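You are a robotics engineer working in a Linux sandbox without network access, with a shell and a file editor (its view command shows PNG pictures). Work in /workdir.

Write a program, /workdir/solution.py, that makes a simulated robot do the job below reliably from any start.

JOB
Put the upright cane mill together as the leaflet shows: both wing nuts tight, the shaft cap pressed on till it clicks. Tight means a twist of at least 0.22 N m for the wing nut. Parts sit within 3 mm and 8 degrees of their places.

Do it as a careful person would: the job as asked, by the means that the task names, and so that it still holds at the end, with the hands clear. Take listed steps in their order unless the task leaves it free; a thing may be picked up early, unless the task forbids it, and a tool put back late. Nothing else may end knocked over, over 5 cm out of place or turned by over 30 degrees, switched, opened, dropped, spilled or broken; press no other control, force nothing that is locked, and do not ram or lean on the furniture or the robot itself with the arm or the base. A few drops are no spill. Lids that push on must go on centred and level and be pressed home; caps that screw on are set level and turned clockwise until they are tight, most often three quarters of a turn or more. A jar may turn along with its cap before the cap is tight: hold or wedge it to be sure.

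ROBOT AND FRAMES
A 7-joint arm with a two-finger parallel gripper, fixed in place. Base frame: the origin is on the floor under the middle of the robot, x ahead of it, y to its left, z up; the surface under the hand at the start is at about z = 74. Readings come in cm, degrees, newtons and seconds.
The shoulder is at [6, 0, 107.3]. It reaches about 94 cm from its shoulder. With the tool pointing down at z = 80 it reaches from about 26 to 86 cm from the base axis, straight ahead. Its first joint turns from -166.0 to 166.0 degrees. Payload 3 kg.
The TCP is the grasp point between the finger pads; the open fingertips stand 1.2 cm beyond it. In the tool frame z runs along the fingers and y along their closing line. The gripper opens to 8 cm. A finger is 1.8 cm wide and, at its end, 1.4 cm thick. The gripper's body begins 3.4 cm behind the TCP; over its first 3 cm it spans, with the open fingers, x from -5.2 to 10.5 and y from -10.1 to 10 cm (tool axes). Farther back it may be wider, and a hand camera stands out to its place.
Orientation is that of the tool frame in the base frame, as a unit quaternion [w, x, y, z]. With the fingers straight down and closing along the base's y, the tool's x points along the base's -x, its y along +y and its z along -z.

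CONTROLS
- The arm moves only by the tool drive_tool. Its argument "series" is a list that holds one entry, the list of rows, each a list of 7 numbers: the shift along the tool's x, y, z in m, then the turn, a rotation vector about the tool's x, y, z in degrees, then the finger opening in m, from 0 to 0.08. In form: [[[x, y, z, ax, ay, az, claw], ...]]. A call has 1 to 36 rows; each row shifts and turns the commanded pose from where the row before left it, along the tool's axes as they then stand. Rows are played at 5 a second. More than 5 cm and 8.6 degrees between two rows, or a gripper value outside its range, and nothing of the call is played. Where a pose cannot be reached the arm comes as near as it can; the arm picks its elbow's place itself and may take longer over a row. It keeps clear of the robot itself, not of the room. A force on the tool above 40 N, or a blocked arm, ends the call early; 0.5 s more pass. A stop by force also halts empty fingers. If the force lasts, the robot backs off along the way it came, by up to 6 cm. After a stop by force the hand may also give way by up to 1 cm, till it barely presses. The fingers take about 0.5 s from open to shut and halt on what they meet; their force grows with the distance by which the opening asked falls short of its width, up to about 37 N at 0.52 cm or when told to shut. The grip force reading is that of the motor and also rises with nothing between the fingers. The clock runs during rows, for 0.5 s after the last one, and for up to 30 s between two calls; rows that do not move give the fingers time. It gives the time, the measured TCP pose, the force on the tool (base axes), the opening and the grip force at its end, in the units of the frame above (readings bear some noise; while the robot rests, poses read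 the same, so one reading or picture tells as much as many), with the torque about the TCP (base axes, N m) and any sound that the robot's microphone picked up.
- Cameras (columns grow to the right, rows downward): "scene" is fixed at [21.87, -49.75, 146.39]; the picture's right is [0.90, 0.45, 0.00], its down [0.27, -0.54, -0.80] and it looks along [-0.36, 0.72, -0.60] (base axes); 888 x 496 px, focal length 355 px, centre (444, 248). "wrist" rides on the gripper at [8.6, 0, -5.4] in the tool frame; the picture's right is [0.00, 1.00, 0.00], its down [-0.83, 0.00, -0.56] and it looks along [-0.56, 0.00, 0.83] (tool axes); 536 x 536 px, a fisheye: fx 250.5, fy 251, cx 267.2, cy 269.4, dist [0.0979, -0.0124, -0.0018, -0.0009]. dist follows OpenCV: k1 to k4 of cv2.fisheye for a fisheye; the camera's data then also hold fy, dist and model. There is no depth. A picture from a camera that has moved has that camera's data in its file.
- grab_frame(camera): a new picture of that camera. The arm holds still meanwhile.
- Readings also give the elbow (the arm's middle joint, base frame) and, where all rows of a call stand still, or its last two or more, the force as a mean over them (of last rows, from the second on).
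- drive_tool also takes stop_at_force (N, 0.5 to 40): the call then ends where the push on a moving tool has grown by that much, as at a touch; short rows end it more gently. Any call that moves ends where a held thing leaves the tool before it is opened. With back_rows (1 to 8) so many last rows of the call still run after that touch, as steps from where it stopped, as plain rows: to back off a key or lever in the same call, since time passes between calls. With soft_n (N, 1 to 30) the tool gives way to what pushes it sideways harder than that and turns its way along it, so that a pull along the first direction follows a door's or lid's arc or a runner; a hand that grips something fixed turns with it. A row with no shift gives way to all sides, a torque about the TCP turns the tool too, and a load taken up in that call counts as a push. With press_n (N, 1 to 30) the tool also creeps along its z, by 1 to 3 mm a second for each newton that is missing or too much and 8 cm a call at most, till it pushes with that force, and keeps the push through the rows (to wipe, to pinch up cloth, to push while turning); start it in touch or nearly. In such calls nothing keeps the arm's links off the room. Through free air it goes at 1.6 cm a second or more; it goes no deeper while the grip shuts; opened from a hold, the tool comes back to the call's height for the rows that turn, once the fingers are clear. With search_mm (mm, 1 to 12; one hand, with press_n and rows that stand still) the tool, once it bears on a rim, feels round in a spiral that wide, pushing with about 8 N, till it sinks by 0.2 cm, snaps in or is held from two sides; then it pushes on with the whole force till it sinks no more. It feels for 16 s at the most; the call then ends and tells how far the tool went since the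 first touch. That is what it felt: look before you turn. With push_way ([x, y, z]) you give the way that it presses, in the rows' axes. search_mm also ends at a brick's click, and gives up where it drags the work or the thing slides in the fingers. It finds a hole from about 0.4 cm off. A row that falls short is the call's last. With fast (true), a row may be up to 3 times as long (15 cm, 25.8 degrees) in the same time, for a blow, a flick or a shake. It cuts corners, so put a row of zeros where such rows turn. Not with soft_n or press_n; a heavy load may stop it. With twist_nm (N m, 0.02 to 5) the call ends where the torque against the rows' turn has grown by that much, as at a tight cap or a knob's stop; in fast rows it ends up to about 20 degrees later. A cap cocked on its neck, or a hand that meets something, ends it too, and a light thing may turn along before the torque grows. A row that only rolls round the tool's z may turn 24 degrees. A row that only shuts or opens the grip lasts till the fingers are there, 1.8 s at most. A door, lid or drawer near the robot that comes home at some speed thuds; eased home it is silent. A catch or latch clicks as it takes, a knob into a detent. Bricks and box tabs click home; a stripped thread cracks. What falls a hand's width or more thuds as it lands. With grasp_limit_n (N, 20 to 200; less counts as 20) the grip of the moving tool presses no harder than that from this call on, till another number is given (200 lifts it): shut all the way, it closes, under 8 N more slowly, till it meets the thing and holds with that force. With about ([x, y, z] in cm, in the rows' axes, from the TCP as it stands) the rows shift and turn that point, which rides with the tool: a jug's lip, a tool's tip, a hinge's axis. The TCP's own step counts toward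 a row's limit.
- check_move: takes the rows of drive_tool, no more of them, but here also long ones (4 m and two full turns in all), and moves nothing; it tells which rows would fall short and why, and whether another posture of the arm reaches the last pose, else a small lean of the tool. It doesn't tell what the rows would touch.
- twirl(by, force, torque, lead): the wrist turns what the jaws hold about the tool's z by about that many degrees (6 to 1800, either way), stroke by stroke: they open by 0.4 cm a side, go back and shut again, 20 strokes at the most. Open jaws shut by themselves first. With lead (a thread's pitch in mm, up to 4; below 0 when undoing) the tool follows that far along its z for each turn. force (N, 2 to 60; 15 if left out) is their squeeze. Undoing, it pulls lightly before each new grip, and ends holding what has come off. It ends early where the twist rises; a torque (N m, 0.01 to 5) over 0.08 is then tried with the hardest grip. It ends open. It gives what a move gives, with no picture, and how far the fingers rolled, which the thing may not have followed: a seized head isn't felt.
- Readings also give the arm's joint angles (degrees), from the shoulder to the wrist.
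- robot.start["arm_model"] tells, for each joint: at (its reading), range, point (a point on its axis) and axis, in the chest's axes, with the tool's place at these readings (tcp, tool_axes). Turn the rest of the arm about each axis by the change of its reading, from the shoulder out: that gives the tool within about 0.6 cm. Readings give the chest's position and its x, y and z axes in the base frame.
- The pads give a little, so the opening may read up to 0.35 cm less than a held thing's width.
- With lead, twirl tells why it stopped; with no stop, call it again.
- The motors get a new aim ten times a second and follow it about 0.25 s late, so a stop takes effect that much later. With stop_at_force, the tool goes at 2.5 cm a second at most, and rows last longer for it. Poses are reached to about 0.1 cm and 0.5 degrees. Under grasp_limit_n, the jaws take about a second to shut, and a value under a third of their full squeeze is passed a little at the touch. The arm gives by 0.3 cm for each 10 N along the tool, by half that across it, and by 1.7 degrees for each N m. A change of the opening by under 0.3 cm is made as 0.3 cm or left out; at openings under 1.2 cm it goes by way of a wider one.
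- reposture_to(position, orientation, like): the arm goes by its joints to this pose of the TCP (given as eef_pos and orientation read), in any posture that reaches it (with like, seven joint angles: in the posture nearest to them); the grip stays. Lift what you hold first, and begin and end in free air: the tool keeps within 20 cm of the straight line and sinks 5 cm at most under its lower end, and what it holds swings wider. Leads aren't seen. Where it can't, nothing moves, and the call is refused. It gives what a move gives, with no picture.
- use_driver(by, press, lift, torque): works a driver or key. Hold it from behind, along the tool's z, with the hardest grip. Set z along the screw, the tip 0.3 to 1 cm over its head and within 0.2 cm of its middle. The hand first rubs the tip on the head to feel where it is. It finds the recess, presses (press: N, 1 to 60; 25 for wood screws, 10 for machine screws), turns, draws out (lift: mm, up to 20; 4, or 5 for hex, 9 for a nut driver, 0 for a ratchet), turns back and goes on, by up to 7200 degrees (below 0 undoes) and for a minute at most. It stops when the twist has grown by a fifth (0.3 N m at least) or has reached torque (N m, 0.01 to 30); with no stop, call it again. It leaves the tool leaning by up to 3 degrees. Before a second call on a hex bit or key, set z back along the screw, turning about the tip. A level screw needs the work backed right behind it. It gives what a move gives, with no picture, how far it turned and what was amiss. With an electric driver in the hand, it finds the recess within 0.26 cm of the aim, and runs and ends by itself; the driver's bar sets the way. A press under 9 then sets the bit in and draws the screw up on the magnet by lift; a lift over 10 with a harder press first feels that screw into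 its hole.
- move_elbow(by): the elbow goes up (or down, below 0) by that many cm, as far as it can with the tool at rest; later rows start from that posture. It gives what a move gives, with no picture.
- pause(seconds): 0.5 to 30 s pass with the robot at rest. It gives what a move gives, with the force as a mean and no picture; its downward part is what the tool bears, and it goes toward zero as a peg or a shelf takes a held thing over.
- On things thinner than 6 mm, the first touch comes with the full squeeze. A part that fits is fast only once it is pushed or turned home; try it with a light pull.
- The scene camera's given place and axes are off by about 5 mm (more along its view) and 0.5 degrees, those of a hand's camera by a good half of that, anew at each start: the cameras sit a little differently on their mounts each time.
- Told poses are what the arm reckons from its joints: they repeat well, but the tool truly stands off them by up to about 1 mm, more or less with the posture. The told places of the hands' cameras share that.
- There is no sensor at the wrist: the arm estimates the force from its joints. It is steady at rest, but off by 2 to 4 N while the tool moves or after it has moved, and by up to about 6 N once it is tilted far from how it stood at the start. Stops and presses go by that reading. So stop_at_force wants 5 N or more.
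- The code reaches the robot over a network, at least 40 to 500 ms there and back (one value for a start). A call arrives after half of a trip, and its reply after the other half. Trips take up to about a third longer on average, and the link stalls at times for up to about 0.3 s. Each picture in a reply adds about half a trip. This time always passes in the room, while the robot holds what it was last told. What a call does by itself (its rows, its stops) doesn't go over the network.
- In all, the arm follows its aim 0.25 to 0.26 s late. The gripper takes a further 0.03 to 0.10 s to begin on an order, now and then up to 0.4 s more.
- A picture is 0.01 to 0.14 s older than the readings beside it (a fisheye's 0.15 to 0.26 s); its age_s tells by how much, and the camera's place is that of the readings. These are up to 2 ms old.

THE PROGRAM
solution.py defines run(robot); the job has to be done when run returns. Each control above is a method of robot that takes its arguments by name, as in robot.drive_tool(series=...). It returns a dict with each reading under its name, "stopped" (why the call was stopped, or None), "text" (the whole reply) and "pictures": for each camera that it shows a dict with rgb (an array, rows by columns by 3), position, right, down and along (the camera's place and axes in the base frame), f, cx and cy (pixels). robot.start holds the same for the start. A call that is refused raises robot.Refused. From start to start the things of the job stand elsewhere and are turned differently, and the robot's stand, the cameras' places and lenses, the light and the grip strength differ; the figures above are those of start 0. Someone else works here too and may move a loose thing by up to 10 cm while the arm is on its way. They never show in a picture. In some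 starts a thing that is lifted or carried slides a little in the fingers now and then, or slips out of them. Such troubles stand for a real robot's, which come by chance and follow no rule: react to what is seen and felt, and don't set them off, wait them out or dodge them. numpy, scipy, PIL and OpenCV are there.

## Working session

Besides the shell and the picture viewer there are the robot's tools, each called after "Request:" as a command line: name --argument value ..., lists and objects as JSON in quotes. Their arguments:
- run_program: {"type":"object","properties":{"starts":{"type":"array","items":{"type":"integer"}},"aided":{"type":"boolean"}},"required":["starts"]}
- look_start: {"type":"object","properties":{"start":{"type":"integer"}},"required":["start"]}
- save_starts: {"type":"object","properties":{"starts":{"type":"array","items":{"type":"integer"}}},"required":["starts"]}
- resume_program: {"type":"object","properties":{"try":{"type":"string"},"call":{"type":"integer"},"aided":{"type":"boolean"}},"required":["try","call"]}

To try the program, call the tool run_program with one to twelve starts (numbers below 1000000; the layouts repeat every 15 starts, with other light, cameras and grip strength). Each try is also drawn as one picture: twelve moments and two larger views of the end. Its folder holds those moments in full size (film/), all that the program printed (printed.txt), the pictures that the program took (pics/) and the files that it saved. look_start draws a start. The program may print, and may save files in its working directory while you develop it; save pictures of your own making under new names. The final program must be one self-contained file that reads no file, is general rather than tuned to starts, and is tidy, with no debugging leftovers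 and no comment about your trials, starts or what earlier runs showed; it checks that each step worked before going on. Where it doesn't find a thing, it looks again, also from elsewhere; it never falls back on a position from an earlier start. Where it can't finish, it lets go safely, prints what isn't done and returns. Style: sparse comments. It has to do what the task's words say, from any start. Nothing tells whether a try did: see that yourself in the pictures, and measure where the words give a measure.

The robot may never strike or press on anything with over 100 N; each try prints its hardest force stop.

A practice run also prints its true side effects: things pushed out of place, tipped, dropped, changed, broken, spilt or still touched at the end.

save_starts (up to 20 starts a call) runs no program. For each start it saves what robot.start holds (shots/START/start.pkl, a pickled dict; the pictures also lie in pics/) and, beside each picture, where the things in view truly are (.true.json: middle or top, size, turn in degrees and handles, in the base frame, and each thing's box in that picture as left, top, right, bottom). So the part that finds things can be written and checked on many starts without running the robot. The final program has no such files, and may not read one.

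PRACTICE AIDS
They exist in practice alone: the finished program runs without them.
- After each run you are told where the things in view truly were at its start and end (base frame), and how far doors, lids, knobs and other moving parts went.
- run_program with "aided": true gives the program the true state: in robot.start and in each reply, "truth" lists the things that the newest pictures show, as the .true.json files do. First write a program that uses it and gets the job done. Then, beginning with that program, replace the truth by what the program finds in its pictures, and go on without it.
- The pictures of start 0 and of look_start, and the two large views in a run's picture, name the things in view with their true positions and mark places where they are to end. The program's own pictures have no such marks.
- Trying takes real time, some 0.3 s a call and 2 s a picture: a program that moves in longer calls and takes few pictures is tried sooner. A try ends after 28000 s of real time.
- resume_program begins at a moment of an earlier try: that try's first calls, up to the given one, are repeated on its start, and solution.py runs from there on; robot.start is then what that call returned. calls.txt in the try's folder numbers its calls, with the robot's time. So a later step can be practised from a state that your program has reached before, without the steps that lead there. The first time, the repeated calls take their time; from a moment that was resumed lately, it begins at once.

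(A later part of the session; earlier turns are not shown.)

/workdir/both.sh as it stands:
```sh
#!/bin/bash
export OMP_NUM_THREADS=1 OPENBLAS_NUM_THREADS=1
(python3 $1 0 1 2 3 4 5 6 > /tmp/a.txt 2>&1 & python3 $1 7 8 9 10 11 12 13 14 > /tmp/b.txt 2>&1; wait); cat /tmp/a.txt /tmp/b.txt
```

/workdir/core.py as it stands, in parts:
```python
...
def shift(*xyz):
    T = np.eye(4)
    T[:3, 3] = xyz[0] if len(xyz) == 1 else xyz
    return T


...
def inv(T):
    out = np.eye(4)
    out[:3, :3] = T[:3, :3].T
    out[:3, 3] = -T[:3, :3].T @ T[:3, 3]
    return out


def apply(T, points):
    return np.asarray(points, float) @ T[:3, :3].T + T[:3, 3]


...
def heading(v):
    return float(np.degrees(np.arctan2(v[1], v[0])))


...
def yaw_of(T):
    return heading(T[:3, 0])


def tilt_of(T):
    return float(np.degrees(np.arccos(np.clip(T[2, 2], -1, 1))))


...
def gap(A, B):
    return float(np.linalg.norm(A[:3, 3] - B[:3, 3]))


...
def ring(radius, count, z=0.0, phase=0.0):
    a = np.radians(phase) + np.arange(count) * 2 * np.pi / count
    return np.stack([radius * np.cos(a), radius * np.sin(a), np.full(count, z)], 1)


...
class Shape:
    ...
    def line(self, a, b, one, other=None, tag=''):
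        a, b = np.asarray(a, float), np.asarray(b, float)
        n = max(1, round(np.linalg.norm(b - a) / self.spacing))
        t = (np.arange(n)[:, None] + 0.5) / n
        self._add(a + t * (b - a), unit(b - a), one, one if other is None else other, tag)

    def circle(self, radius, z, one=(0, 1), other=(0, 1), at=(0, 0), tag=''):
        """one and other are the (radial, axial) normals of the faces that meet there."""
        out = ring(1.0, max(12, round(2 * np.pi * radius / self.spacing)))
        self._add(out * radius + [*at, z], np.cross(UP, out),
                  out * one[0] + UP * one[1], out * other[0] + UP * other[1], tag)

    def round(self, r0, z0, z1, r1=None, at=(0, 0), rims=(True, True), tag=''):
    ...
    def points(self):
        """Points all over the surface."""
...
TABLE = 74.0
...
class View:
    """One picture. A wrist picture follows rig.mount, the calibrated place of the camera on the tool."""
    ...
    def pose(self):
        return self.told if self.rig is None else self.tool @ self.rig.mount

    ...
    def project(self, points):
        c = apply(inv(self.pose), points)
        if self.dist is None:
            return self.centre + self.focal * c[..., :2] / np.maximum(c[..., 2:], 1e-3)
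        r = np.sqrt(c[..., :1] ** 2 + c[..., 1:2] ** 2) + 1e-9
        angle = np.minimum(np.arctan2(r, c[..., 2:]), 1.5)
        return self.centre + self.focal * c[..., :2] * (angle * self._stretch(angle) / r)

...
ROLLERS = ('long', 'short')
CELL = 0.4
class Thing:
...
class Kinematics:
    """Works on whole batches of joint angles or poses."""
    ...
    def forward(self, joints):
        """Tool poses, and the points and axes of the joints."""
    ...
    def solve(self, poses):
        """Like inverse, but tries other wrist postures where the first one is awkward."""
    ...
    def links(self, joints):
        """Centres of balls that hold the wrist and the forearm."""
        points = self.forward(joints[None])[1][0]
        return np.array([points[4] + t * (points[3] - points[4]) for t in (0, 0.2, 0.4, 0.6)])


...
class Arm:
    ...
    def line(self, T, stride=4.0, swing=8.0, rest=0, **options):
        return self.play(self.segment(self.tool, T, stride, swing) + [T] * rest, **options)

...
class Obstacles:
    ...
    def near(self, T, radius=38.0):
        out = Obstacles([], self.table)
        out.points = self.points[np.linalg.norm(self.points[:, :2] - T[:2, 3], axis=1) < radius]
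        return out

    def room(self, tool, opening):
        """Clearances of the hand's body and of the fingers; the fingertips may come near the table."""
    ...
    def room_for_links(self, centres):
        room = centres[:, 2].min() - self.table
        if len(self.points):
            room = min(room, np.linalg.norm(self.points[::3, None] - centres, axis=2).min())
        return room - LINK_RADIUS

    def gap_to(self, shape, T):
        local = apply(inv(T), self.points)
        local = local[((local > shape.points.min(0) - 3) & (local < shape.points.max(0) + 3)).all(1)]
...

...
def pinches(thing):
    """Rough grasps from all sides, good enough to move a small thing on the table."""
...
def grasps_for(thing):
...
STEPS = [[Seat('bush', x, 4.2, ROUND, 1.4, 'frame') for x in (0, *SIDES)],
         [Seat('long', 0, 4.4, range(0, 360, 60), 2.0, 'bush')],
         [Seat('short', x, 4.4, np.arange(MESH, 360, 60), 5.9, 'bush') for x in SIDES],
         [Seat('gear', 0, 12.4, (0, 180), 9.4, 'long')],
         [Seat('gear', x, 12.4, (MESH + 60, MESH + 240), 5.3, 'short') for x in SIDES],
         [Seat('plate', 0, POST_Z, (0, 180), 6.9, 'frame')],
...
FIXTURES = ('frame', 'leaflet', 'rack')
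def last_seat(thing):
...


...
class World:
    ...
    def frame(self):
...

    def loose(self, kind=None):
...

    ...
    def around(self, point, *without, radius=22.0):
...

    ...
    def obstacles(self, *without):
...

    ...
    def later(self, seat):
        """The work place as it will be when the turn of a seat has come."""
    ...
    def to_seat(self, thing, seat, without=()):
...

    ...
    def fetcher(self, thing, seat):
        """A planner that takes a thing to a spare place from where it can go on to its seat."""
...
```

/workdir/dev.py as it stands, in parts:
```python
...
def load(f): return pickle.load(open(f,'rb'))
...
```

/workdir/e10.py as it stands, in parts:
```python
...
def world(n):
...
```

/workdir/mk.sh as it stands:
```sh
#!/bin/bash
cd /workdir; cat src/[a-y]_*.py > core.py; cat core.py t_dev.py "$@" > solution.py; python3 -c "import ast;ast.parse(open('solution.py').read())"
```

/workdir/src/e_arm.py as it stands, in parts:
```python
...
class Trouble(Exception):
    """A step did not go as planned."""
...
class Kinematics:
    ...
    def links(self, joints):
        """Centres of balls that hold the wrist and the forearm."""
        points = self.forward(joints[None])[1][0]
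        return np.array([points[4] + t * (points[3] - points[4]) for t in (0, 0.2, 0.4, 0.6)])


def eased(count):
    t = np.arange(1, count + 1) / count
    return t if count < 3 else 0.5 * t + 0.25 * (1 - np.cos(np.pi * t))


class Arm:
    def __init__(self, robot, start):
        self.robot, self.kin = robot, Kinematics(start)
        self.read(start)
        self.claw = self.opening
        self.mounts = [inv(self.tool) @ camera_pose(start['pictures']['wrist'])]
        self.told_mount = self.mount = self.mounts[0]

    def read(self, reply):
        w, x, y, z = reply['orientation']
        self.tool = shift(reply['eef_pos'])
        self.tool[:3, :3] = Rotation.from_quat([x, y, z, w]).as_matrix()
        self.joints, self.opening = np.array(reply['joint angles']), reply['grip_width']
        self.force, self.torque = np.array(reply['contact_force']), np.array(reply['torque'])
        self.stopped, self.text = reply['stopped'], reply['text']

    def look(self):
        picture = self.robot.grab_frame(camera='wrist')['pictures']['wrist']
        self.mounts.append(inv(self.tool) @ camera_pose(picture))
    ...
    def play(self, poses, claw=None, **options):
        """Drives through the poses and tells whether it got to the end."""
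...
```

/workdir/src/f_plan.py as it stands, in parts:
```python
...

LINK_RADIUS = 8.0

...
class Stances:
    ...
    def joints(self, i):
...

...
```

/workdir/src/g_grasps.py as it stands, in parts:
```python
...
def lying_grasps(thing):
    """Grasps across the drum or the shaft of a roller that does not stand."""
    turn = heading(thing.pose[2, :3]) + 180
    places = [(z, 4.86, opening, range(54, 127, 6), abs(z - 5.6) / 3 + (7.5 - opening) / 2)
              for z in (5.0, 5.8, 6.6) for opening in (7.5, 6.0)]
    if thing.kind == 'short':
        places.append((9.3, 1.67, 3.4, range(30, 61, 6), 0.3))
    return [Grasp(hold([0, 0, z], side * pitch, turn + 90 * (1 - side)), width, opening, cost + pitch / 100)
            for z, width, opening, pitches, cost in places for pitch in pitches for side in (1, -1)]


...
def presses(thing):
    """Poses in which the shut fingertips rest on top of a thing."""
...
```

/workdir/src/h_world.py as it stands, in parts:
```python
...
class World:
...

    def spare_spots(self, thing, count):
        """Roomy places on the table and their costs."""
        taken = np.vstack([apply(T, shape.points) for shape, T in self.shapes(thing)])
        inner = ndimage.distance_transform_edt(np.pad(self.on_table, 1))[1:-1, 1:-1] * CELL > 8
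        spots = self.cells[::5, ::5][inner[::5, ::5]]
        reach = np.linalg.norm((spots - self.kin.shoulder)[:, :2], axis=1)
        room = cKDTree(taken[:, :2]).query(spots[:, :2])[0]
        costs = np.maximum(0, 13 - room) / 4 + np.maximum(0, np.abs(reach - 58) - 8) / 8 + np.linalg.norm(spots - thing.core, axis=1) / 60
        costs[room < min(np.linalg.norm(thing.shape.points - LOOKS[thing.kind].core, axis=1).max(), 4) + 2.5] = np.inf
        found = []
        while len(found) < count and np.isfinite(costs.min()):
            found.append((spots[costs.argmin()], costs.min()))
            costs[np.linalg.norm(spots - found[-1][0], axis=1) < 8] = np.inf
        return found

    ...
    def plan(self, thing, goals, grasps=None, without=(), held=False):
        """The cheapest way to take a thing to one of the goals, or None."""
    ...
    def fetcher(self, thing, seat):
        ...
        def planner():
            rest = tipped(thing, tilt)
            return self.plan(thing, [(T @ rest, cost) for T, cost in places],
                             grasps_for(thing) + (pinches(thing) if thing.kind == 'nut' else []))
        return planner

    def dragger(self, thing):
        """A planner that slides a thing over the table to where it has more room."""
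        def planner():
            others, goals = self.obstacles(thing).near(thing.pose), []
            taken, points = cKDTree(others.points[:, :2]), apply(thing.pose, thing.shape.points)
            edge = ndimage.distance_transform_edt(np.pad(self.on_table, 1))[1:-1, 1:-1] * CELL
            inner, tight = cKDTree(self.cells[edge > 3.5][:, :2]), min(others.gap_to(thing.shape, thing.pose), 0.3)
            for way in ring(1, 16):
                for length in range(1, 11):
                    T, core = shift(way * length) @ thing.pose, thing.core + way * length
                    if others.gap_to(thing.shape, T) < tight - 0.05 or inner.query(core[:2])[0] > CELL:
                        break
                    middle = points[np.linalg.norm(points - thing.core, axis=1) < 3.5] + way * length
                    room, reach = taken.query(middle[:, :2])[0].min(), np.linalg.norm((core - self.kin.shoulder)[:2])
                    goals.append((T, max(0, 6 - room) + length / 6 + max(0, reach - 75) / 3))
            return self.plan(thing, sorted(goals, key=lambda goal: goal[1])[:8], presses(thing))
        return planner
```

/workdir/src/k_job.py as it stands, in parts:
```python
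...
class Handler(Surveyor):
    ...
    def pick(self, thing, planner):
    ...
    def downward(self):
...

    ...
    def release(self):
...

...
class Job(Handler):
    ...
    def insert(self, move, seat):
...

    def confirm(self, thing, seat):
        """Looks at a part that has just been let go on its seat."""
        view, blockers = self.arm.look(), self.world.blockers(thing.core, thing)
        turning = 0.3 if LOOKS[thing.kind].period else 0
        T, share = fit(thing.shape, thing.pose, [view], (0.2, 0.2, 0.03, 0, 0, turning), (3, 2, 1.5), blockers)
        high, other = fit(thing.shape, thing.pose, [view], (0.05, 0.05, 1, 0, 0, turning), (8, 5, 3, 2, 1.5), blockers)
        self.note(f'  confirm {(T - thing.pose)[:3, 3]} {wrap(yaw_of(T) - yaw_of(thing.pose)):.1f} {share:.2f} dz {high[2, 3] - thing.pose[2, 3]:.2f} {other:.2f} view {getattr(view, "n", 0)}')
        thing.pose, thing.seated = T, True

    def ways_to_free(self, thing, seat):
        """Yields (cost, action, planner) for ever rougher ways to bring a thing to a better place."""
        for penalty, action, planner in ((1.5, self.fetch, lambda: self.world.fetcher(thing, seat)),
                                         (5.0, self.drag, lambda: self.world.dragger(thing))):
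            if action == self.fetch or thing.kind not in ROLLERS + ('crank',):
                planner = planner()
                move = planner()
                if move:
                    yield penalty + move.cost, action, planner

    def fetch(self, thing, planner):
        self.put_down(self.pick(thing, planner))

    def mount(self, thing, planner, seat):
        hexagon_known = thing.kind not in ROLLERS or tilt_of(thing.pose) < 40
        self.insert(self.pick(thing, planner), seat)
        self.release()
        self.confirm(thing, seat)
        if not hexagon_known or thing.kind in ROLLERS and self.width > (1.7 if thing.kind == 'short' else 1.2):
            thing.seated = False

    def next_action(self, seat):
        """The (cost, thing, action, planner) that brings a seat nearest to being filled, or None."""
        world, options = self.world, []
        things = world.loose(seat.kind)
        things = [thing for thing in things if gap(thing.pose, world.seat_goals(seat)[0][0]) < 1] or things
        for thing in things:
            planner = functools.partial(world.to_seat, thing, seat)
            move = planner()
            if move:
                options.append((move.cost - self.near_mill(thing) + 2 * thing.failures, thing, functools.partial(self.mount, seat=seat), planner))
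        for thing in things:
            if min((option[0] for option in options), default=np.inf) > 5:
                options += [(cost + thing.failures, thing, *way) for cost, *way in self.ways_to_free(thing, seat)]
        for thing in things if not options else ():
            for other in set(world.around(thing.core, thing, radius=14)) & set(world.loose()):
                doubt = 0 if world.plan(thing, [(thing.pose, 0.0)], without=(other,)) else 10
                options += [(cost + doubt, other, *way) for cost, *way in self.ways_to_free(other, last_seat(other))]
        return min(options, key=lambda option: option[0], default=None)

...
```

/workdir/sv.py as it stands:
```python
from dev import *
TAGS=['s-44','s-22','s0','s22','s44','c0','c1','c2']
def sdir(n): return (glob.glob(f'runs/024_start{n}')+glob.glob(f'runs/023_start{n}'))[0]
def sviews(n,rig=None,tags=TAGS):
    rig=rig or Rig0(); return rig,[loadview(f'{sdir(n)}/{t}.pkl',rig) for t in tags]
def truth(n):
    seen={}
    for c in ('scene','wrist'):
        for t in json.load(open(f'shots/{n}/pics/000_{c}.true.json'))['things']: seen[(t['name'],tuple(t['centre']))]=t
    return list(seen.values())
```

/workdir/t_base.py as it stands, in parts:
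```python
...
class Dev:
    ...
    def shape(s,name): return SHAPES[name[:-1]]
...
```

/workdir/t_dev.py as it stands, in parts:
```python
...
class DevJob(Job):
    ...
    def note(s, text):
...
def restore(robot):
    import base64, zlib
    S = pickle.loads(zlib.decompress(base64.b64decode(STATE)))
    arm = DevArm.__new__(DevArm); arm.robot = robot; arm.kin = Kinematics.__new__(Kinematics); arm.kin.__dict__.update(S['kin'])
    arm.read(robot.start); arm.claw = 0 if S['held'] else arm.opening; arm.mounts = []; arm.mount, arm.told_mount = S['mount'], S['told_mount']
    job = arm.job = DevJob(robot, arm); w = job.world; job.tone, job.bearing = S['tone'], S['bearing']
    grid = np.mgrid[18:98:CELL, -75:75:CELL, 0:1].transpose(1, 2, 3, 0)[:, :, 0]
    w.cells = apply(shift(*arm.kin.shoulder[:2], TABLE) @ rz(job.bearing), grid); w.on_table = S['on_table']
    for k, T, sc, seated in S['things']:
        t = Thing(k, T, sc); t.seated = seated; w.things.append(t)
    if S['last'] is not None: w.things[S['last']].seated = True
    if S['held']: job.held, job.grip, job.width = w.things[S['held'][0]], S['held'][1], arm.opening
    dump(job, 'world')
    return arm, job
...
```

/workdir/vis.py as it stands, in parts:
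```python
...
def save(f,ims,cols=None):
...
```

```bash
cd /workdir && cat dev.py vis.py; cat > e19.py <<'EOF'
from sv import *
ims=[]
for n in (0,1,3,5,8,12):
    st=load(f'shots/{n}/start.pkl'); kin=Kinematics(st); v=View(st['pictures']['scene'])
    T,P,A=kin.forward(np.array([st['joint angles']])); P,A=P[0],A[0]
    im=cv2.resize(v.rgb,None,fx=3,fy=3,interpolation=cv2.INTER_CUBIC)
    def px(p): return tuple(np.round(v.project(np.array(p))*3+1).astype(int))
    for k,c in ((5,(255,0,0)),):
        for s in (-13,-8,-5,0,5,8,13): cv2.circle(im,px(P[k]+A[k]*s),3 if s<=0 else 6,c,-1)
    cv2.line(im,px(P[3]),px(P[4]),(0,255,0),1); cv2.line(im,px(P[6]),px(T[0][:3,3]),(0,0,255),1)
    c=np.array(px(P[5])); c=np.clip(c,250,np.array(im.shape[1::-1])-250)
    ims.append(im[c[1]-250:c[1]+250,c[0]-250:c[0]+250].copy())
    print(n,P[3].round(1),P[4].round(1),P[5].round(1),P[6].round(1),A[5].round(2),T[0][:3,3].round(1))
save('v/a.png',ims,3)
EOF
rm -f v/a.png; python3 e19.py
```

```text
from core import *
import pickle, glob, json
from vis import save, gam
np.set_printoptions(precision=3,suppress=True,linewidth=200)
def load(f): return pickle.load(open(f,'rb'))
class Rig0:
    def __init__(s):
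        s.told_mount=shift(8.62,0,-5.415)@ry(-34.2)@rz(90); s.mount=s.told_mount.copy()
def loadview(f,rig):
    p=load(f); return View(p,rig,p.get('grip',8.0))
def overlay(view,items,size=400,centre=None,half=None,g=.6,blockers=()):
    pts=[view.project(visible_edges(s,T,view,blockers)[0]) for s,T in items]; pts=np.vstack(pts) if pts else np.zeros((0,2))
    if centre is None:
        if not len(pts): return np.zeros((size,size,3),np.uint8)
        lo,hi=pts.min(0),pts.max(0); c=(lo+hi)/2; half=half or (hi-lo).max()/2+8
    else: c=np.array(centre) if len(centre)==2 else view.project(np.array(centre))
    k=size/2/half
    M=np.array([[k,0,size/2-k*c[0]],[0,k,size/2-k*c[1]]])
    im=cv2.warpAffine(gam(view.rgb,g),M,(size,size),flags=cv2.INTER_CUBIC)
    for p in pts@M[:,:2].T+M[:,2]: cv2.circle(im,(int(p[0]*16),int(p[1]*16)),12,(255,0,255),-1,cv2.LINE_AA,4)
    return im
def tagfit(shape,obs,reach=3,centre=False,blockers=()):
    """obs: list of (view,T)"""
    acc={}
    for v,T in obs:
        P,Tn,tags=visible_edges(shape,T,v,blockers)
        if not len(P): continue
        m,g,w=match_edges(v,P,Tn,reach)
        Pl=apply(inv(T),P); tl=Tn@T[:3,:3]; gl=g@T[:3,:3]; eye=apply(inv(T),v.eye)
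        for t in set(tags):
            k=tags==t
            if t.endswith('wall') or t.endswith('side'):
                o=unit(np.cross(Pl[k]-eye,tl[k]))
                at=[c[0] for c in shape.cones if c[5]+' wall'==t]; at=at[0] if at else np.zeros(3)
                o*=np.sign(((Pl[k]-at)*o*[1,1,0]).sum(1))[:,None]
            else: o=unit(np.cross(tl[k],UP))
            acc.setdefault(t,[]).append((np.c_[(gl[k]*o).sum(1),gl[k][:,2],gl[k][:,:2]*centre],m[k],w[k]))
    for t in sorted(acc):
        A,m,w=(np.concatenate(c) for c in zip(*acc[t])); x=np.zeros(4)
        if t.endswith('wall') or t.endswith('side'): A[:,1]=0
        for _ in range(15):
            ww=w/(1+((m-A@x)/.5)**2); x=np.linalg.solve((A.T*ww)@A+np.eye(4)*5,(A.T*ww)@m)
        print(f'{t:16s} n={len(m):4d} dr={x[0]:+.3f} dz={x[1]:+.3f}'+(f' dx={x[2]:+.3f} dy={x[3]:+.3f}' if centre else '')+f' share {np.mean(w*np.exp(-(m-A@x)**2)):.2f} w {w.mean():.2f}')
def mounterr(rig):
    return np.r_[rig.mount[:3,3]-rig.told_mount[:3,3],rotvec(rig.mount@inv(rig.told_mount))]
def rig0():
    rig=Rig0(); rig.mount=shift(0.04,-0.19,-0.06)@spin(np.array([0.04,-0.2,-0.13]),rig.told_mount[:3,3])@rig.told_mount; return rig
def crops(run,tags,c=(267,350),half=100,size=400,cols=3,g=.8,out='v/a.png'):
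    d=glob.glob(f'runs/{run:03d}_*')[0]; ims=[]
    for t in tags:
        im=load(f'{d}/{t}.pkl')['rgb']; k=size/2/half
        im=cv2.warpAffine(gam(im,g),np.array([[k,0,size/2-k*c[0]],[0,k,size/2-k*c[1]]]),(size,size),flags=cv2.INTER_CUBIC)
        cv2.putText(im,t,(4,16),0,.55,(255,255,0),1); ims.append(im)
    save(out,ims,cols)
import numpy as np, cv2, pickle
def load(f): return pickle.load(open(f,'rb'))
def proj(pic,P):
    P=np.asarray(P,float); M=np.array([pic['right'],pic['down'],pic['along']])
    c=(P-pic['position'])@M.T
    if pic.get('model')!='fisheye':
        return np.stack([pic['cx']+pic['f']*c[...,0]/c[...,2],pic['cy']+pic['f']*c[...,1]/c[...,2]],-1)
    r=np.hypot(c[...,0],c[...,1])+1e-12; th=np.arctan2(r,c[...,2]); k=pic['dist']; t2=th*th
    d=th*(1+t2*(k[0]+t2*(k[1]+t2*(k[2]+t2*k[3]))))
    return np.stack([pic['cx']+pic['f']*d*c[...,0]/r,pic['cy']+pic['fy']*d*c[...,1]/r],-1)
def ray(pic,uv):
    uv=np.asarray(uv,float); M=np.array([pic['right'],pic['down'],pic['along']])
    x=(uv[...,0]-pic['cx'])/pic['f']; y=(uv[...,1]-pic['cy'])/pic.get('fy',pic['f'])
    if pic.get('model')!='fisheye':
        c=np.stack([x,y,np.ones_like(x)],-1); c/=np.linalg.norm(c,axis=-1,keepdims=True); return c@M
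    d=np.hypot(x,y)+1e-12; th=d.copy(); k=pic['dist']
    for _ in range(12):
        t2=th*th; th=d/(1+t2*(k[0]+t2*(k[1]+t2*(k[2]+t2*k[3]))))
    return np.stack([np.sin(th)*x/d,np.sin(th)*y/d,np.cos(th)],-1)@M
def plane(pic,c,u,v,w,h,s):
    a=(np.arange(int(w*s))+.5)/s-w/2; b=(np.arange(int(h*s))+.5)/s-h/2
    P=np.array(c)+a[None,:,None]*np.array(u)+b[:,None,None]*np.array(v)
    m=proj(pic,P).astype(np.float32)
    return cv2.remap(np.ascontiguousarray(pic['rgb']),m[...,0],m[...,1],cv2.INTER_CUBIC)
def facing(pic,c,w,h,s):
    d=np.array(c)-pic['position']; d/=np.linalg.norm(d)
    u=np.cross(d,[0,0,1.]); u/=np.linalg.norm(u); v=np.cross(d,u)
    return plane(pic,c,u,v,w,h,s)
def upright(pic,c,w,h,s):
    d=np.array(c)-pic['position']; u=np.cross(d,[0,0,1.]); u/=np.linalg.norm(u)
    return plane(pic,c,u,[0,0,-1.],w,h,s)
def top(pic,c,w,h,s,yaw=0):
    a=np.radians(yaw); return plane(pic,c,[np.cos(a),np.sin(a),0],[np.sin(a),-np.cos(a),0],w,h,s)
def grid(im,s,step=1,x0=None,y0=None):
    im=im.copy(); H,W=im.shape[:2]; o=im.copy()
    x0=W/2 if x0 is None else x0; y0=H/2 if y0 is None else y0
    for k in range(-100,100):
        x=int(round(x0+k*step*s-.5)); y=int(round(y0+k*step*s-.5)); col=(255,0,0) if k==0 else (0,200,255)
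        if 0<=x<W: o[:,x]=col
        if 0<=y<H: o[y,:]=col
    return cv2.addWeighted(im,.65,o,.35,0)
def gam(im,g=.6): return (255*(im/255.)**g).astype(np.uint8)
def save(f,ims,cols=None):
    if not isinstance(ims,list): ims=[ims]
    cols=cols or len(ims); H=max(i.shape[0] for i in ims); W=max(i.shape[1] for i in ims)
    rows=-(-len(ims)//cols); M=np.zeros((rows*H,cols*W,3),np.uint8)
    for k,i in enumerate(ims):
        if i.ndim==2: i=np.dstack([i]*3)
        M[k//cols*H:k//cols*H+i.shape[0],k%cols*W:k%cols*W+i.shape[1]]=i
    cv2.imwrite(f,M[...,::-1])
0 [  1.2  -3.3 139.4] [ 32.5  19.2 131.9] [ 32.5  19.2 131.9] [ 39.6  24.3 121.2] [-0.58  0.81  0.  ] [ 39.6  24.3 111.2]
1 [  6.3  -0.3 140. ] [ 43.6  -6.1 128.9] [ 43.6  -6.1 128.9] [ 52.3  -7.4 118.2] [0.15 0.99 0.  ] [ 52.3  -7.4 108.2]
3 [  7.    3.8 139.7] [ 17.1  41.6 136.1] [ 17.1  41.6 136.1] [ 19.3  50.1 125.4] [-0.97  0.26 -0.  ] [ 19.3  50.1 115.4]
5 [  8.4   4.8 139.5] [ 25.7  39.7 134.7] [ 25.7  39.7 134.7] [ 29.6  47.6 124. ] [-0.9   0.44 -0.  ] [ 29.6  47.6 114. ]
8 [  0.9  -0.4 139.6] [ 38.1   3.8 127.8] [ 38.1   3.8 127.8] [ 46.8   4.8 117.1] [-0.11  0.99 -0.  ] [ 46.8   4.8 107.1]
12 [  6.5   0.3 140. ] [ 41.5  15.5 130.5] [ 41.5  15.5 130.5] [ 49.6  19.  119.8] [-0.4   0.92 -0.  ] [ 49.6  19.  109.8]
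```

View /workdir/v/a.png

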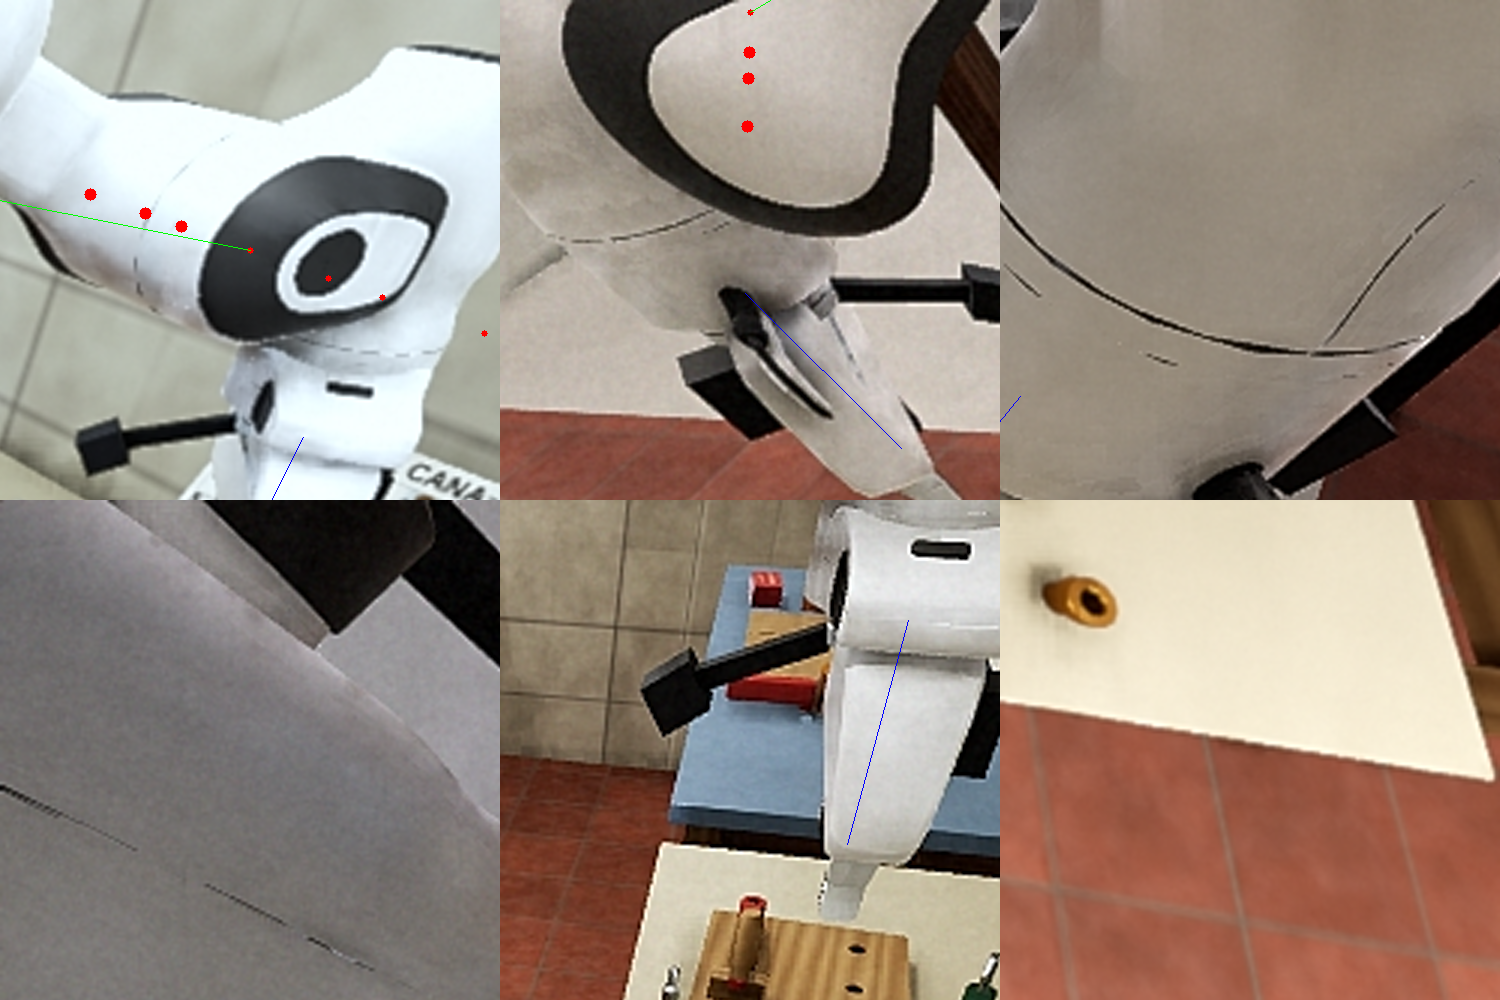

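```bash
cd /workdir && python3 - <<'EOF'
p='src/e_arm.py'; s=open(p).read()
old=s[s.index("        points = self.forward(joints[None])[1][0]"):s.index("def eased")]
new='''        _, (points,), (axes,) = self.forward(joints[None])
        places = [(0, -2.5), (0, 2.5), (0, 7.5), (0.15, 0), (0.15, 7), (0.3, 5.5), (0.45, 2), (0.6, 0)]
        return points[4] + np.array(places) @ [points[3] - points[4], axes[5]]


'''
s=s.replace(old,new); open(p,'w').write(s)
p='src/f_plan.py'; s=open(p).read()
s=s.replace("LINK_RADIUS = 8.0","LINK_RADIUS = 6.3"); open(p,'w').write(s)
p='src/g_grasps.py'; s=open(p).read()
s=s.replace('''        places.append((9.3, 1.67, 3.4, range(30, 61, 6), 0.3))
''','''        places.append((9.3, 1.67, 3.4, range(30, 61, 6), 0.3))
    places += [(9.0, 1.67, 3.4, range(84, 127, 6), 3.0), (11.0, 1.38, 3.2, range(78, 127, 6), 4.5)]
''')
open(p,'w').write(s)
EOF
./mk.sh; ./both.sh e10.py
```

```text
0 t181 D nut 2.0(0>0) | D nut 0.9(0>0) | D nut 0.9(0>0) | D nut 4.0(15>15) | D nut 3.1(15>15) | D nut 2.6(15>15) | D nut 3.3(15>15) | D nut 2.8(15>15) | D nut 3.3(15>15) | D nut 3.5(15>15) | D nut 4.0(15>15) | D nut 3.9(15>15) | D nut 4.0(15>15) | D nut 3.9(15>15) | D nut 4.0(15>15) | D nut 3.9(15>15) | D nut 4.0(15>15) | D nut 3.9(15>15) | D nut 4.0(15>15) | FAIL a nut could not be put in
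1 t81 F long 4.4(12>12) | M long 1.6(36>54)
2 t92 F gear 1.6(0>0) | F nut 4.3(15>15 pinch) | F short 2.8(20>20) | F long 8.9(6>6) | M long 2.4(12>78)
3 t46 M long 0.2(14>0) | F nut 2.4(0>0)
4 t47 F nut 4.3(0>0 pinch)
5 t55 F nut 2.6(20>20)
6 t53 F nut 3.6(0>0 pinch) | M gear 3.6(40>40)
7 t132 D bush 7.7(0>0) | F nut 3.6(15>15 pinch) | F short 4.0(6>6) | M short 1.2(36>54)
8 t66 D nut 3.2(0>0) | F nut 3.5(0>0 pinch) | M plate 3.7(20>20) | F nut 2.5(0>0)
9 t45 F nut 2.3(0>0)
10 t95 F short 4.2(6>6) | M short 1.7(36>54)
11 t45 F nut 3.6(30>30 pinch)
12 t56 F nut 3.5(15>15 pinch) | F nut 2.2(0>0)
13 t56 F nut 2.9(0>0 pinch) | M long 1.2(14>72)
14 t72 D plate 2.4(0>0) | D nut 0.2(0>0) | F nut 3.6(20>20) | M long 0.8(7>20) | M plate 3.8(10>10)
```

```bash
cd /workdir && cat > e18.py <<'EOF'
from e10 import *
import time
for n in map(int,sys.argv[1:]):
  w=world(n); print('layout',n,'frame',w.frame[:3,3].round(1),round(yaw_of(w.frame)))
  for seat in STEPS[7]:
    w2=w.later(seat)
    for L in w.loose('nut'):
        w2.things=[t for t in w2.things if t.seated or t.kind in FIXTURES+('nut','crank','cap')]
        m=w2.to_seat(L,seat); print(' seat',seat.x,'nut',apply(inv(w.frame),L.core).round(1),'r',np.linalg.norm((L.core-w.kin.shoulder)[:2]).round(0), m and (round(m.cost,1),m.from_joints.round(),m.to_joints.round()))
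        if seat.x>0 :
          gs=grasps_for(L); T=np.array([L.pose@g.tool for g in gs]); j,s=w.kin.solve(T); ob=w2.obstacles(L)
          for g,Ti,si,ji in zip(gs,T,s,j): print('     ',round(180-tilt_of(Ti)),round(si,1),np.round(ob.near(Ti).room(Ti,g.opening),1),round(ob.near(Ti).room_for_links(w.kin.links(ji)),1),ji.round())
EOF
python3 e18.py 0 3
```

```text
layout 0 frame [41.  53.6 74. ] -45
 seat 11.5 nut [-4.  11.8  0.7] r 76.0 None
      38 inf [-0.8  0.3] -5.7 [ 71.  90. -21.  30. -12.  88. -61.]
      45 inf [-0.7  0.3] -5.3 [ 73.  94. -27.  30. -12.  94. -61.]
      31 inf [-1.   0.3] -5.4 [ 68.  86. -12.  30. -16.  83. -61.]
      30 inf [-0.5  0.3] -4.5 [ 70.  86. -21.  30.  -6.  82. 115.]
      0 0.0 [-1.4  0.3] -2.7 [ 58.  66.   0.  61.   0.  53. -73.]
      0 0.5 [-0.9  0.3] -2.9 [ 62.  66.  -5.  61.   6.  53. 105.]
      20 0.1 [-1.2  0.3] -2.7 [ 63.  74.  -2.  45. -18.  69. -61.]
      20 2.1 [-0.8  0.3] -2.3 [ 69.  75. -15.  46.  -5.  68. 115.]
      20 0.0 [-1.8  0.3] -3.6 [ 53.  63.   4.  68.  23.  46. -92.]
      20 0.0 [-1.6  0.3] -3.6 [53. 63.  4. 68. 23. 46. 88.]
 seat 11.5 nut [ 37.9 -12.4   0.7] r 56.0 (np.float64(0.5), array([ 37.,  36., -13., 121., -69.,  31., -41.]), array([  37.,   20.,    1.,  131.,  135.,   57., -160.]))
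      38 0.0 [2.1 0.3] 12.7 [ 37.  36. -13. 121. -69.  31. -41.]
      45 0.0 [1.2 0.3] 12.1 [ 40.  38. -13. 121. -75.  38. -34.]
      31 0.0 [3.  0.3] 13.0 [ 35.  36. -13. 122. -61.  25. -51.]
      30 1.3 [1.2 0.3] 11.1 [ 59.  42. -36. 126. -29.  14. 108.]
      0 0.0 [4.1 0.3] 15.3 [  19.   35.    0.  123.    0.   22. -113.]
      0 0.0 [4.9 0.3] 15.3 [ 19.  35.   0. 123.   0.  22.  67.]
      20 0.1 [4.2 0.3] 13.3 [ 31.  35. -11. 124. -41.  19. -71.]
      20 0.6 [3.1 0.3] 13.0 [ 36.  36. -16. 125. -35.  17. 104.]
      20 0.0 [2.2 0.3] 16.4 [  13.   37.    4.  116.   25.   39. -138.]
      20 0.0 [4.2 0.3] 16.4 [ 13.  37.   4. 116.  25.  39.  42.]
 seat -11.5 nut [-4.  11.8  0.7] r 76.0 None
 seat -11.5 nut [ 37.9 -12.4   0.7] r 56.0 (np.float64(1.3), array([ 37.,  36., -13., 121., -69.,  31., -41.]), array([  77.,   25.,   -5.,  123., -144.,   50., -197.]))
layout 3 frame [41.  39.6 74. ] -45
 seat 11.5 nut [32.2 18.1  0.7] r 77.0 None
      38 inf [-2.4  0.3] 0.5 [ 23.  95.  -2.  30.  -0. 148.  -4.]
      45 inf [-2.5  0.3] 0.7 [ 21.  95.  -1.  30.   3. 175.  -0.]
      31 inf [-1.8  0.3] 0.4 [ 23.  95.  -2.  30.  -0. 120.  -4.]
      30 inf [-1.5  0.3] 0.4 [  23.   95.   -2.   30.   -0.  117. -184.]
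      0 0.0 [2.  0.3] 6.2 [23. 67. -0. 59.  0. 54. -4.]
      0 0.0 [2.  0.3] 6.2 [  23.   67.   -0.   58.    0.   54. -184.]
      20 inf [0.3 0.3] 0.3 [23. 90. -1. 30. -0. 97. -4.]
      20 inf [0.3 0.3] 0.3 [  23.   90.   -1.   30.   -0.   97. -184.]
      20 0.0 [2.9 0.3] 1.9 [22. 59.  1. 81.  2. 20. -7.]
      20 0.0 [2.8 0.3] 1.9 [  22.   59.    1.   81.    2.   20. -187.]
 seat 11.5 nut [ 42.1 -12.6   0.7] r 56.0 (np.float64(0.5), array([-4., 51.,  1., 87., 11., 78., 13.]), array([  22.,   60.,    2.,   60.,   31.,  133., -151.]))
      38 0.0 [2.1 0.3] 16.6 [-4. 51.  1. 87. 11. 78. 13.]
      45 0.0 [1.2 0.3] 15.7 [-4. 57.  1. 78. 12. 89. 13.]
      31 0.0 [3.  0.3] 17.2 [-3. 47.  1. 95. 10. 68. 13.]
      30 0.0 [1.2 0.3] 17.3 [  -3.   46.    1.   97.   10.   66. -167.]
      0 0.0 [4.9 0.3] 15.7 [  1.  36.   0. 121.   0.  23.  22.]
      0 0.0 [4.9 0.3] 15.7 [   1.   36.    0.  121.    0.   23. -158.]
      20 0.0 [4.2 0.3] 17.4 [ -2.  41.   1. 107.   8.  52.  14.]
      20 0.0 [3.1 0.3] 17.4 [  -2.   41.    1.  107.    8.   52. -166.]
      20 1.3 [3.1 0.3] 10.8 [ 17.  37. -16. 131. -11.  -5.  38.]
      20 1.3 [4.2 0.3] 10.8 [  17.   37.  -16.  130.  -11.   -5. -142.]
 seat -11.5 nut [32.2 18.1  0.7] r 77.0 None
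 seat -11.5 nut [ 42.1 -12.6   0.7] r 56.0 (np.float64(0.9), array([  -3.,   46.,    1.,   97.,   10.,   66., -167.]), array([ 78.,  64.,  -3.,  58., -42., 135., -36.]))
```

```bash
cd /workdir && cat > e18.py <<'EOF'
from e10 import *
import time
w=world(0); L=min(w.loose('nut'),key=lambda t:gap(t.pose,w.frame))
for t in w.around(L.core,L,radius=25): print(t.kind,apply(inv(w.frame),t.core).round(1))
print(heading(L.pose[:3,2])-yaw_of(w.frame))
gs=grasps_for(L)+pinches(L); T=np.array([L.pose@g.tool for g in gs]); j,s=w.kin.solve(T); ob=w.obstacles(L)
for g,Ti,si,ji in zip(gs,T,s,j):
    r=ob.near(Ti).room(Ti,g.opening); l=ob.near(Ti).room_for_links(w.kin.links(ji))
    if np.isfinite(si) and l>-0.5 and r[0]>-.3: print('     ',round(180-tilt_of(Ti)),round(g.cost,1),round(si,1),np.round(r,1),round(l,1),ji.round())
m=w.fetcher(L,last_seat(L))(); print(m and m.cost)
EOF
python3 e18.py
```

```text
frame [0. 0. 3.]
leaflet [ 1.4 30.3  5. ]
rack [-30.   -7.    2.6]
crank [-31.5 -12.9   5.5]
plate [  7.  -15.4   0.7]
bush [18.3 11.   1.3]
short [-27.4  13.4   4.9]
long [-46.5  -2.3   4.9]
short [-25.5 -21.2   4.9]
176.10145663767102
      20 0.3 0.0 [0.3 0.3] 2.2 [ 53.  63.   4.  68.  23.  46. -92.]
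      20 0.3 0.0 [0.3 0.3] 2.3 [53. 63.  4. 68. 23. 46. 88.]
      15 1.5 0.8 [1.4 0.3] 4.2 [54. 78.  2. 37. 11. 74. 51.]
      15 1.6 0.0 [-0.1  0.3] 0.2 [ 54.  60.   3.  76.  15.  35. -61.]
      15 1.7 0.0 [-0.2  0.3] 1.4 [ 54.  61.   3.  72.  17.  42. -77.]
      30 2.0 0.0 [-0.2  0.3] -0.1 [ 49.  61.   7.  75.  36.  38. -96.]
      15 1.7 0.0 [0.1 0.3] 2.4 [ 54.  64.   3.  66.  17.  49. -91.]
      30 2.0 0.0 [-0.2  0.3] -0.4 [  50.   65.    5.   66.   34.   51. -105.]
      15 1.6 0.0 [0.7 0.3] 3.3 [  54.   67.    2.   59.   16.   57. -104.]
      30 1.9 0.0 [0.2 0.3] 1.0 [  50.   71.    3.   52.   29.   65. -114.]
      15 1.5 0.0 [0.7 0.3] 4.0 [  54.   72.    2.   50.   14.   65. -117.]
      15 1.5 0.9 [1.4 0.3] 4.2 [  54.   78.    2.   37.   11.   74. -129.]
      15 1.4 0.5 [0.6 0.3] 0.1 [  49.   59.   11.   81.   -8.   27. -195.]
      30 1.7 1.1 [-0.   0.3] -0.3 [  41.   60.   18.   90.  -17.    5. -192.]
      15 1.5 1.7 [0.6 0.3] 0.1 [  36.   63.   27.   78.  -26.   32. -203.]
      15 1.6 1.1 [-0.1  0.3] -0.1 [ 66.  61. -12.  75.  34.  39. 110.]
      15 1.7 0.2 [-0.2  0.3] 1.3 [ 56.  61.  -0.  71.  21.  42. 101.]
      30 2.0 0.0 [-0.2  0.3] -0.1 [49. 61.  7. 75. 37. 38. 84.]
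      15 1.7 0.0 [0.1 0.3] 2.4 [54. 64.  2. 66. 17. 49. 89.]
      30 2.0 0.0 [-0.2  0.3] -0.4 [50. 65.  5. 66. 34. 51. 75.]
      15 1.6 0.0 [0.7 0.3] 3.3 [54. 67.  2. 59. 16. 57. 76.]
      30 1.9 0.0 [0.2 0.3] 1.0 [50. 71.  3. 52. 29. 65. 66.]
      15 1.5 0.0 [0.7 0.3] 3.9 [54. 72.  2. 50. 14. 65. 63.]
6.312813889140051
```

```bash
cd /workdir && python3 - <<'EOF'
p='src/k_job.py'; s=open(p).read()
old=s[s.index("    def ways_to_free"):s.index("    def fetch(")]
new='''    def ways_to_free(self, thing, seat):
        """The (cost, action, planner) that brings a thing to a better place, in a list that may be empty."""
        planner = self.world.fetcher(thing, seat)
        move = planner()
        if move and thing.failures < 3:
            return [(1.5 + move.cost, self.fetch, planner)]
        if thing.kind in ROLLERS + ('crank',):
            return [(1.5 + move.cost, self.fetch, planner)] if move else []
        planner = self.world.dragger(thing)
        move = planner()
        return [(8 + move.cost, self.drag, planner)] if move else []

'''
s=s.replace(old,new); open(p,'w').write(s)
p='src/h_world.py'; s=open(p).read()
old=s[s.index("    def dragger"):]
new='''    def can_take(self, thing, pose, without=()):
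        """The cost of taking a thing up if it lay at that pose."""
        ghost = Thing(thing.kind, pose)
        move = self.plan(ghost, [(pose, 0.0)], rough_grasps(ghost), (thing, *without))
        return move.cost if move else np.inf

    def dragger(self, thing):
        """A planner that slides a thing over the table to where it has more room."""
        others, slides = self.obstacles(thing).near(thing.pose), []
        taken, points = cKDTree(others.points[:, :2]), apply(thing.pose, thing.shape.points)
        middle = points[np.linalg.norm(points - thing.core, axis=1) < 3.5]
        inner, tight = cKDTree(self.inner_cells(3.5)[:, :2]), min(others.gap_to(thing.shape, thing.pose), 0.3)
        for way in ring(1, 16):
            for slide in np.arange(1, 11)[:, None] * way:
                core = thing.core + slide
                if others.gap_to(thing.shape, shift(slide) @ thing.pose) < tight - 0.05 or inner.query(core[:2])[0] > CELL:
                    break
                room, reach = taken.query((middle + slide)[:, :2])[0].min(), np.linalg.norm((core - self.kin.shoulder)[:2])
                slides.append((slide, max(0, 6 - room) + np.linalg.norm(slide) / 6 + max(0, reach - 75) / 3))
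        chosen = []
        for slide, cost in sorted(slides, key=lambda slide: slide[1]):
            if len(chosen) < 8 and all(np.linalg.norm(slide - other) > 1.9 for other, _ in chosen):
                chosen.append((slide, cost + min(6, self.can_take(thing, shift(slide) @ thing.pose) / 2)))
        return lambda: self.plan(thing, [(shift(slide) @ thing.pose, cost) for slide, cost in chosen], presses(thing))
'''
s=s.replace(old,new)
s=s.replace('''        inner = ndimage.distance_transform_edt(np.pad(self.on_table, 1))[1:-1, 1:-1] * CELL > 8
        spots = self.cells[::5, ::5][inner[::5, ::5]]
''','''        spots = self.inner_cells(8, 5)
''')
s=s.replace('''    def spare_spots(self''','''    def inner_cells(self, margin, stride=1):
        inner = ndimage.distance_transform_edt(np.pad(self.on_table, 1))[1:-1, 1:-1] * CELL > margin
        return self.cells[::stride, ::stride][inner[::stride, ::stride]]

    def spare_spots(self''')
s=s.replace('''            return self.plan(thing, [(T @ rest, cost) for T, cost in places],
                             grasps_for(thing) + (pinches(thing) if thing.kind == 'nut' else []))
''','''            return self.plan(thing, [(T @ rest, cost) for T, cost in places], rough_grasps(thing))
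''')
open(p,'w').write(s)
p='src/g_grasps.py'; s=open(p).read()
s+='''

def rough_grasps(thing):
    return grasps_for(thing) + (pinches(thing) if thing.kind == 'nut' else [])
'''
open(p,'w').write(s)
p='src/k_job.py'; s=open(p).read()
s=s.replace("doubt = 0 if world.plan(thing, [(thing.pose, 0.0)], without=(other,)) else 10","doubt = min(15, world.can_take(thing, thing.pose, (other,)))")
open(p,'w').write(s)
EOF
./mk.sh; ./both.sh e10.py
```

```text
0 t48 F nut 7.5(15>15 pinch)
1 t84 F long 4.4(12>12) | M long 1.6(36>54)
2 t97 F gear 1.6(0>0) | F nut 4.3(15>15 pinch) | F short 2.8(20>20) | F long 8.9(6>6) | M long 2.4(12>78)
3 t44 M long 0.2(14>0) | F nut 2.4(0>0)
4 t43 F nut 4.3(0>0 pinch)
5 t49 F nut 2.6(20>20)
6 t47 F nut 3.6(0>0 pinch) | M gear 3.6(40>40)
7 t137 D bush 9.2(0>0) | F nut 3.6(15>15 pinch) | F short 4.0(6>6) | M short 1.2(36>54)
8 t72 D nut 4.0(0>0) | F nut 3.5(0>0 pinch) | M plate 3.7(20>20) | F nut 2.5(0>0)
9 t43 F nut 2.3(0>0)
10 t99 F short 4.2(6>6) | M short 1.7(36>54)
11 t45 F nut 3.6(30>30 pinch)
12 t50 F nut 3.5(15>15 pinch) | F nut 2.2(0>0)
13 t50 F nut 2.9(0>0 pinch) | M long 1.2(14>72)
14 t62 D plate 4.4(0>0) | F nut 3.8(15>15 pinch) | M long 0.8(7>20)
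```

```bash
cd /workdir && grep -rh -i "heard" runs/*/printed.txt runs/*/log.txt 2>/dev/null | cut -c1-220 | head; echo; cat runs/028_start24/log.txt | cut -c1-200 | head -60; python3 -c "
import pickle; s=pickle.load(open('shots/0/start.pkl','rb')); print(s.keys())"
```

```text
20.43 [-1.2  0.7  6.6] 2.24 ['heard: snap']

 609     travel [   6.   68.   35.   48.  -36.   51. -178.] for [  22.   63.    1.   49.    3.   47. -191.] off 0.06 0.2 
 609   seen short moved [0.12 0.01 0.  ] turn [0.06 0.   0.34] share 0.44 colour 0.57
 609   plan cost 1.2 tilt 20>20 [  22.   70.    2.   46.    2.   44. -192.]
 613   close [-0.05  0.05  0.  ] [0. 0. 0.] 0.37
 616   grip 1.56 for 1.55 off [0.04 0.05 0.03]
 617 [   7.    72.4   34.5   45.7  -35.4   49.2 -179.3] -> [ 7.31 36.8   0.24 86.67 19.15 67.16 53.89]
 620 0 [   8.   64.   36.   42.  -32.   60. -181.] 0.07 0.1 chest axes: [[1.0, 0.0, -0.0001], [0.0, 1.0, -0.0001], [0.0001, 0.0001, 1.0]]
 622 4 [   6.   56.   37.   43.  -29.   67. -176.] 0.06 0.4 chest axes: [[1.0, 0.0, -0.0001], [0.0, 1.0, 0.0], [0.0001, 0.0, 1.0]]
 623 8 [   5.   54.   35.   46.  -25.   69. -151.] 0.04 0.4 chest axes: [[1.0, 0.0, -0.0001], [0.0, 1.0, -0.0001], [0.0001, 0.0001, 1.0]]
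 625 12 [   2.   52.   36.   49.  -24.   71. -128.] 0.03 0.4 chest axes: [[1.0, -0.0001, -0.0001], [0.0001, 1.0, 0.0], [0.0001, 0.0, 1.0]]
 627 16 [   1.   49.   33.   53.  -19.   72. -104.] 0.05 0.2 chest axes: [[1.0, 0.0, -0.0001], [0.0, 1.0, 0.0001], [0.0001, -0.0001, 1.0]]
 629 20 [  0.  47.  30.  56. -14.  73. -81.] 0.05 0.1 chest axes: [[1.0, 0.0, -0.0001], [0.0, 1.0, 0.0], [0.0001, 0.0, 1.0]]
 631 24 [ -1.  44.  27.  60.  -9.  74. -58.] 0.11 0.4 chest axes: [[1.0, 0.0, -0.0001], [0.0, 1.0, -0.0001], [0.0001, 0.0001, 1.0]]
 632 28 [ -1.  41.  23.  63.  -4.  76. -35.] 0.05 0.3 chest axes: [[1.0, 0.0, -0.0002], [0.0, 1.0, 0.0], [0.0002, 0.0, 1.0]]
 634 32 [ -1.  38.  20.  66.   0.  77. -12.] 0.07 0.1 chest axes: [[1.0, 0.0, -0.0001], [0.0, 1.0, 0.0], [0.0001, 0.0, 1.0]]
 636 36 [-0. 36. 16. 69.  5. 79. 10.] 0.05 0.1 chest axes: [[1.0, 0.0, -0.0001], [0.0, 1.0, 0.0], [0.0001, 0.0, 1.0]]
 638 40 [-0. 33. 13. 73.  9. 81. 32.] 0.07 0.4 chest axes: [[1.0, 0.0, 0.0001], [0.0, 1.0, 0.0], [-0.0001, 0.0, 1.0]]
 640 44 [ 1. 31.  9. 75. 13. 83. 55.] 0.08 0.2 chest axes: [[1.0, 0.0, -0.0001], [0.0, 1.0, 0.0], [0.0001, 0.0, 1.0]]
 641 48 [ 1. 33.  8. 85. 14. 72. 58.] 0.09 0.8 chest axes: [[1.0, 0.0, -0.0001], [0.0, 1.0, 0.0], [0.0001, 0.0, 1.0]]
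 643 52 [-1. 36.  9. 86. 14. 67. 57.] 1.80 1.2 chest axes: [[1.0, 0.0, 0.0005], [0.0, 1.0, 0.0004], [-0.0005, -0.0004, 1.0]]
dict_keys(['stopped', 'text', 't', 'eef_pos', 'orientation', 'contact_force', 'torque', 'grip_width', 'finger_force', 'joint angles', 'elbow', 'chest position', 'chest axes', 'pictures', 'arm_model'])
```

```bash
cd /workdir && python3 - <<'EOF'
p='src/e_arm.py'; s=open(p).read()
s=s.replace('''        self.robot, self.kin = robot, Kinematics(start)
''','''        self.robot, self.kin, self.heard = robot, Kinematics(start), ''
''')
s=s.replace('''        self.stopped, self.text = reply['stopped'], reply['text']
''','''        self.stopped, self.text = reply['stopped'], reply['text']
        self.heard += ''.join(line for line in self.text.split('\\n') if line.startswith('heard'))
''')
open(p,'w').write(s)
p='src/k_job.py'; s=open(p).read()
s=s.replace('''        self.insert(self.pick(thing, planner), seat)
        self.release()
''','''        move = self.pick(thing, planner)
        self.arm.heard = ''
        self.insert(move, seat)
        if thing.kind == 'cap':
            self.press_home()
        self.release()
''')
s=s.replace('''    def confirm(self''','''    def press_home(self):
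        arm = self.arm
        for force in (16, 22, 30):
            if 'snap' not in arm.heard:
                arm.play([arm.tool] * 8, press_n=force, push_way=self.downward())
                self.note(f'  pressed {force} z {(arm.tool @ self.grip)[2, 3] - TABLE:.2f} F {arm.force} {arm.heard}')
        if 'snap' not in arm.heard:
            raise Trouble('the cap has not clicked')

    def confirm(self''')
open(p,'w').write(s)
p='t_dev.py'; s=open(p).read()
s=s.replace("arm.read(robot.start); arm.claw","arm.heard = ''; arm.read(robot.start); arm.claw")
open(p,'w').write(s)
EOF
./mk.sh
```

```text
(no output)
```

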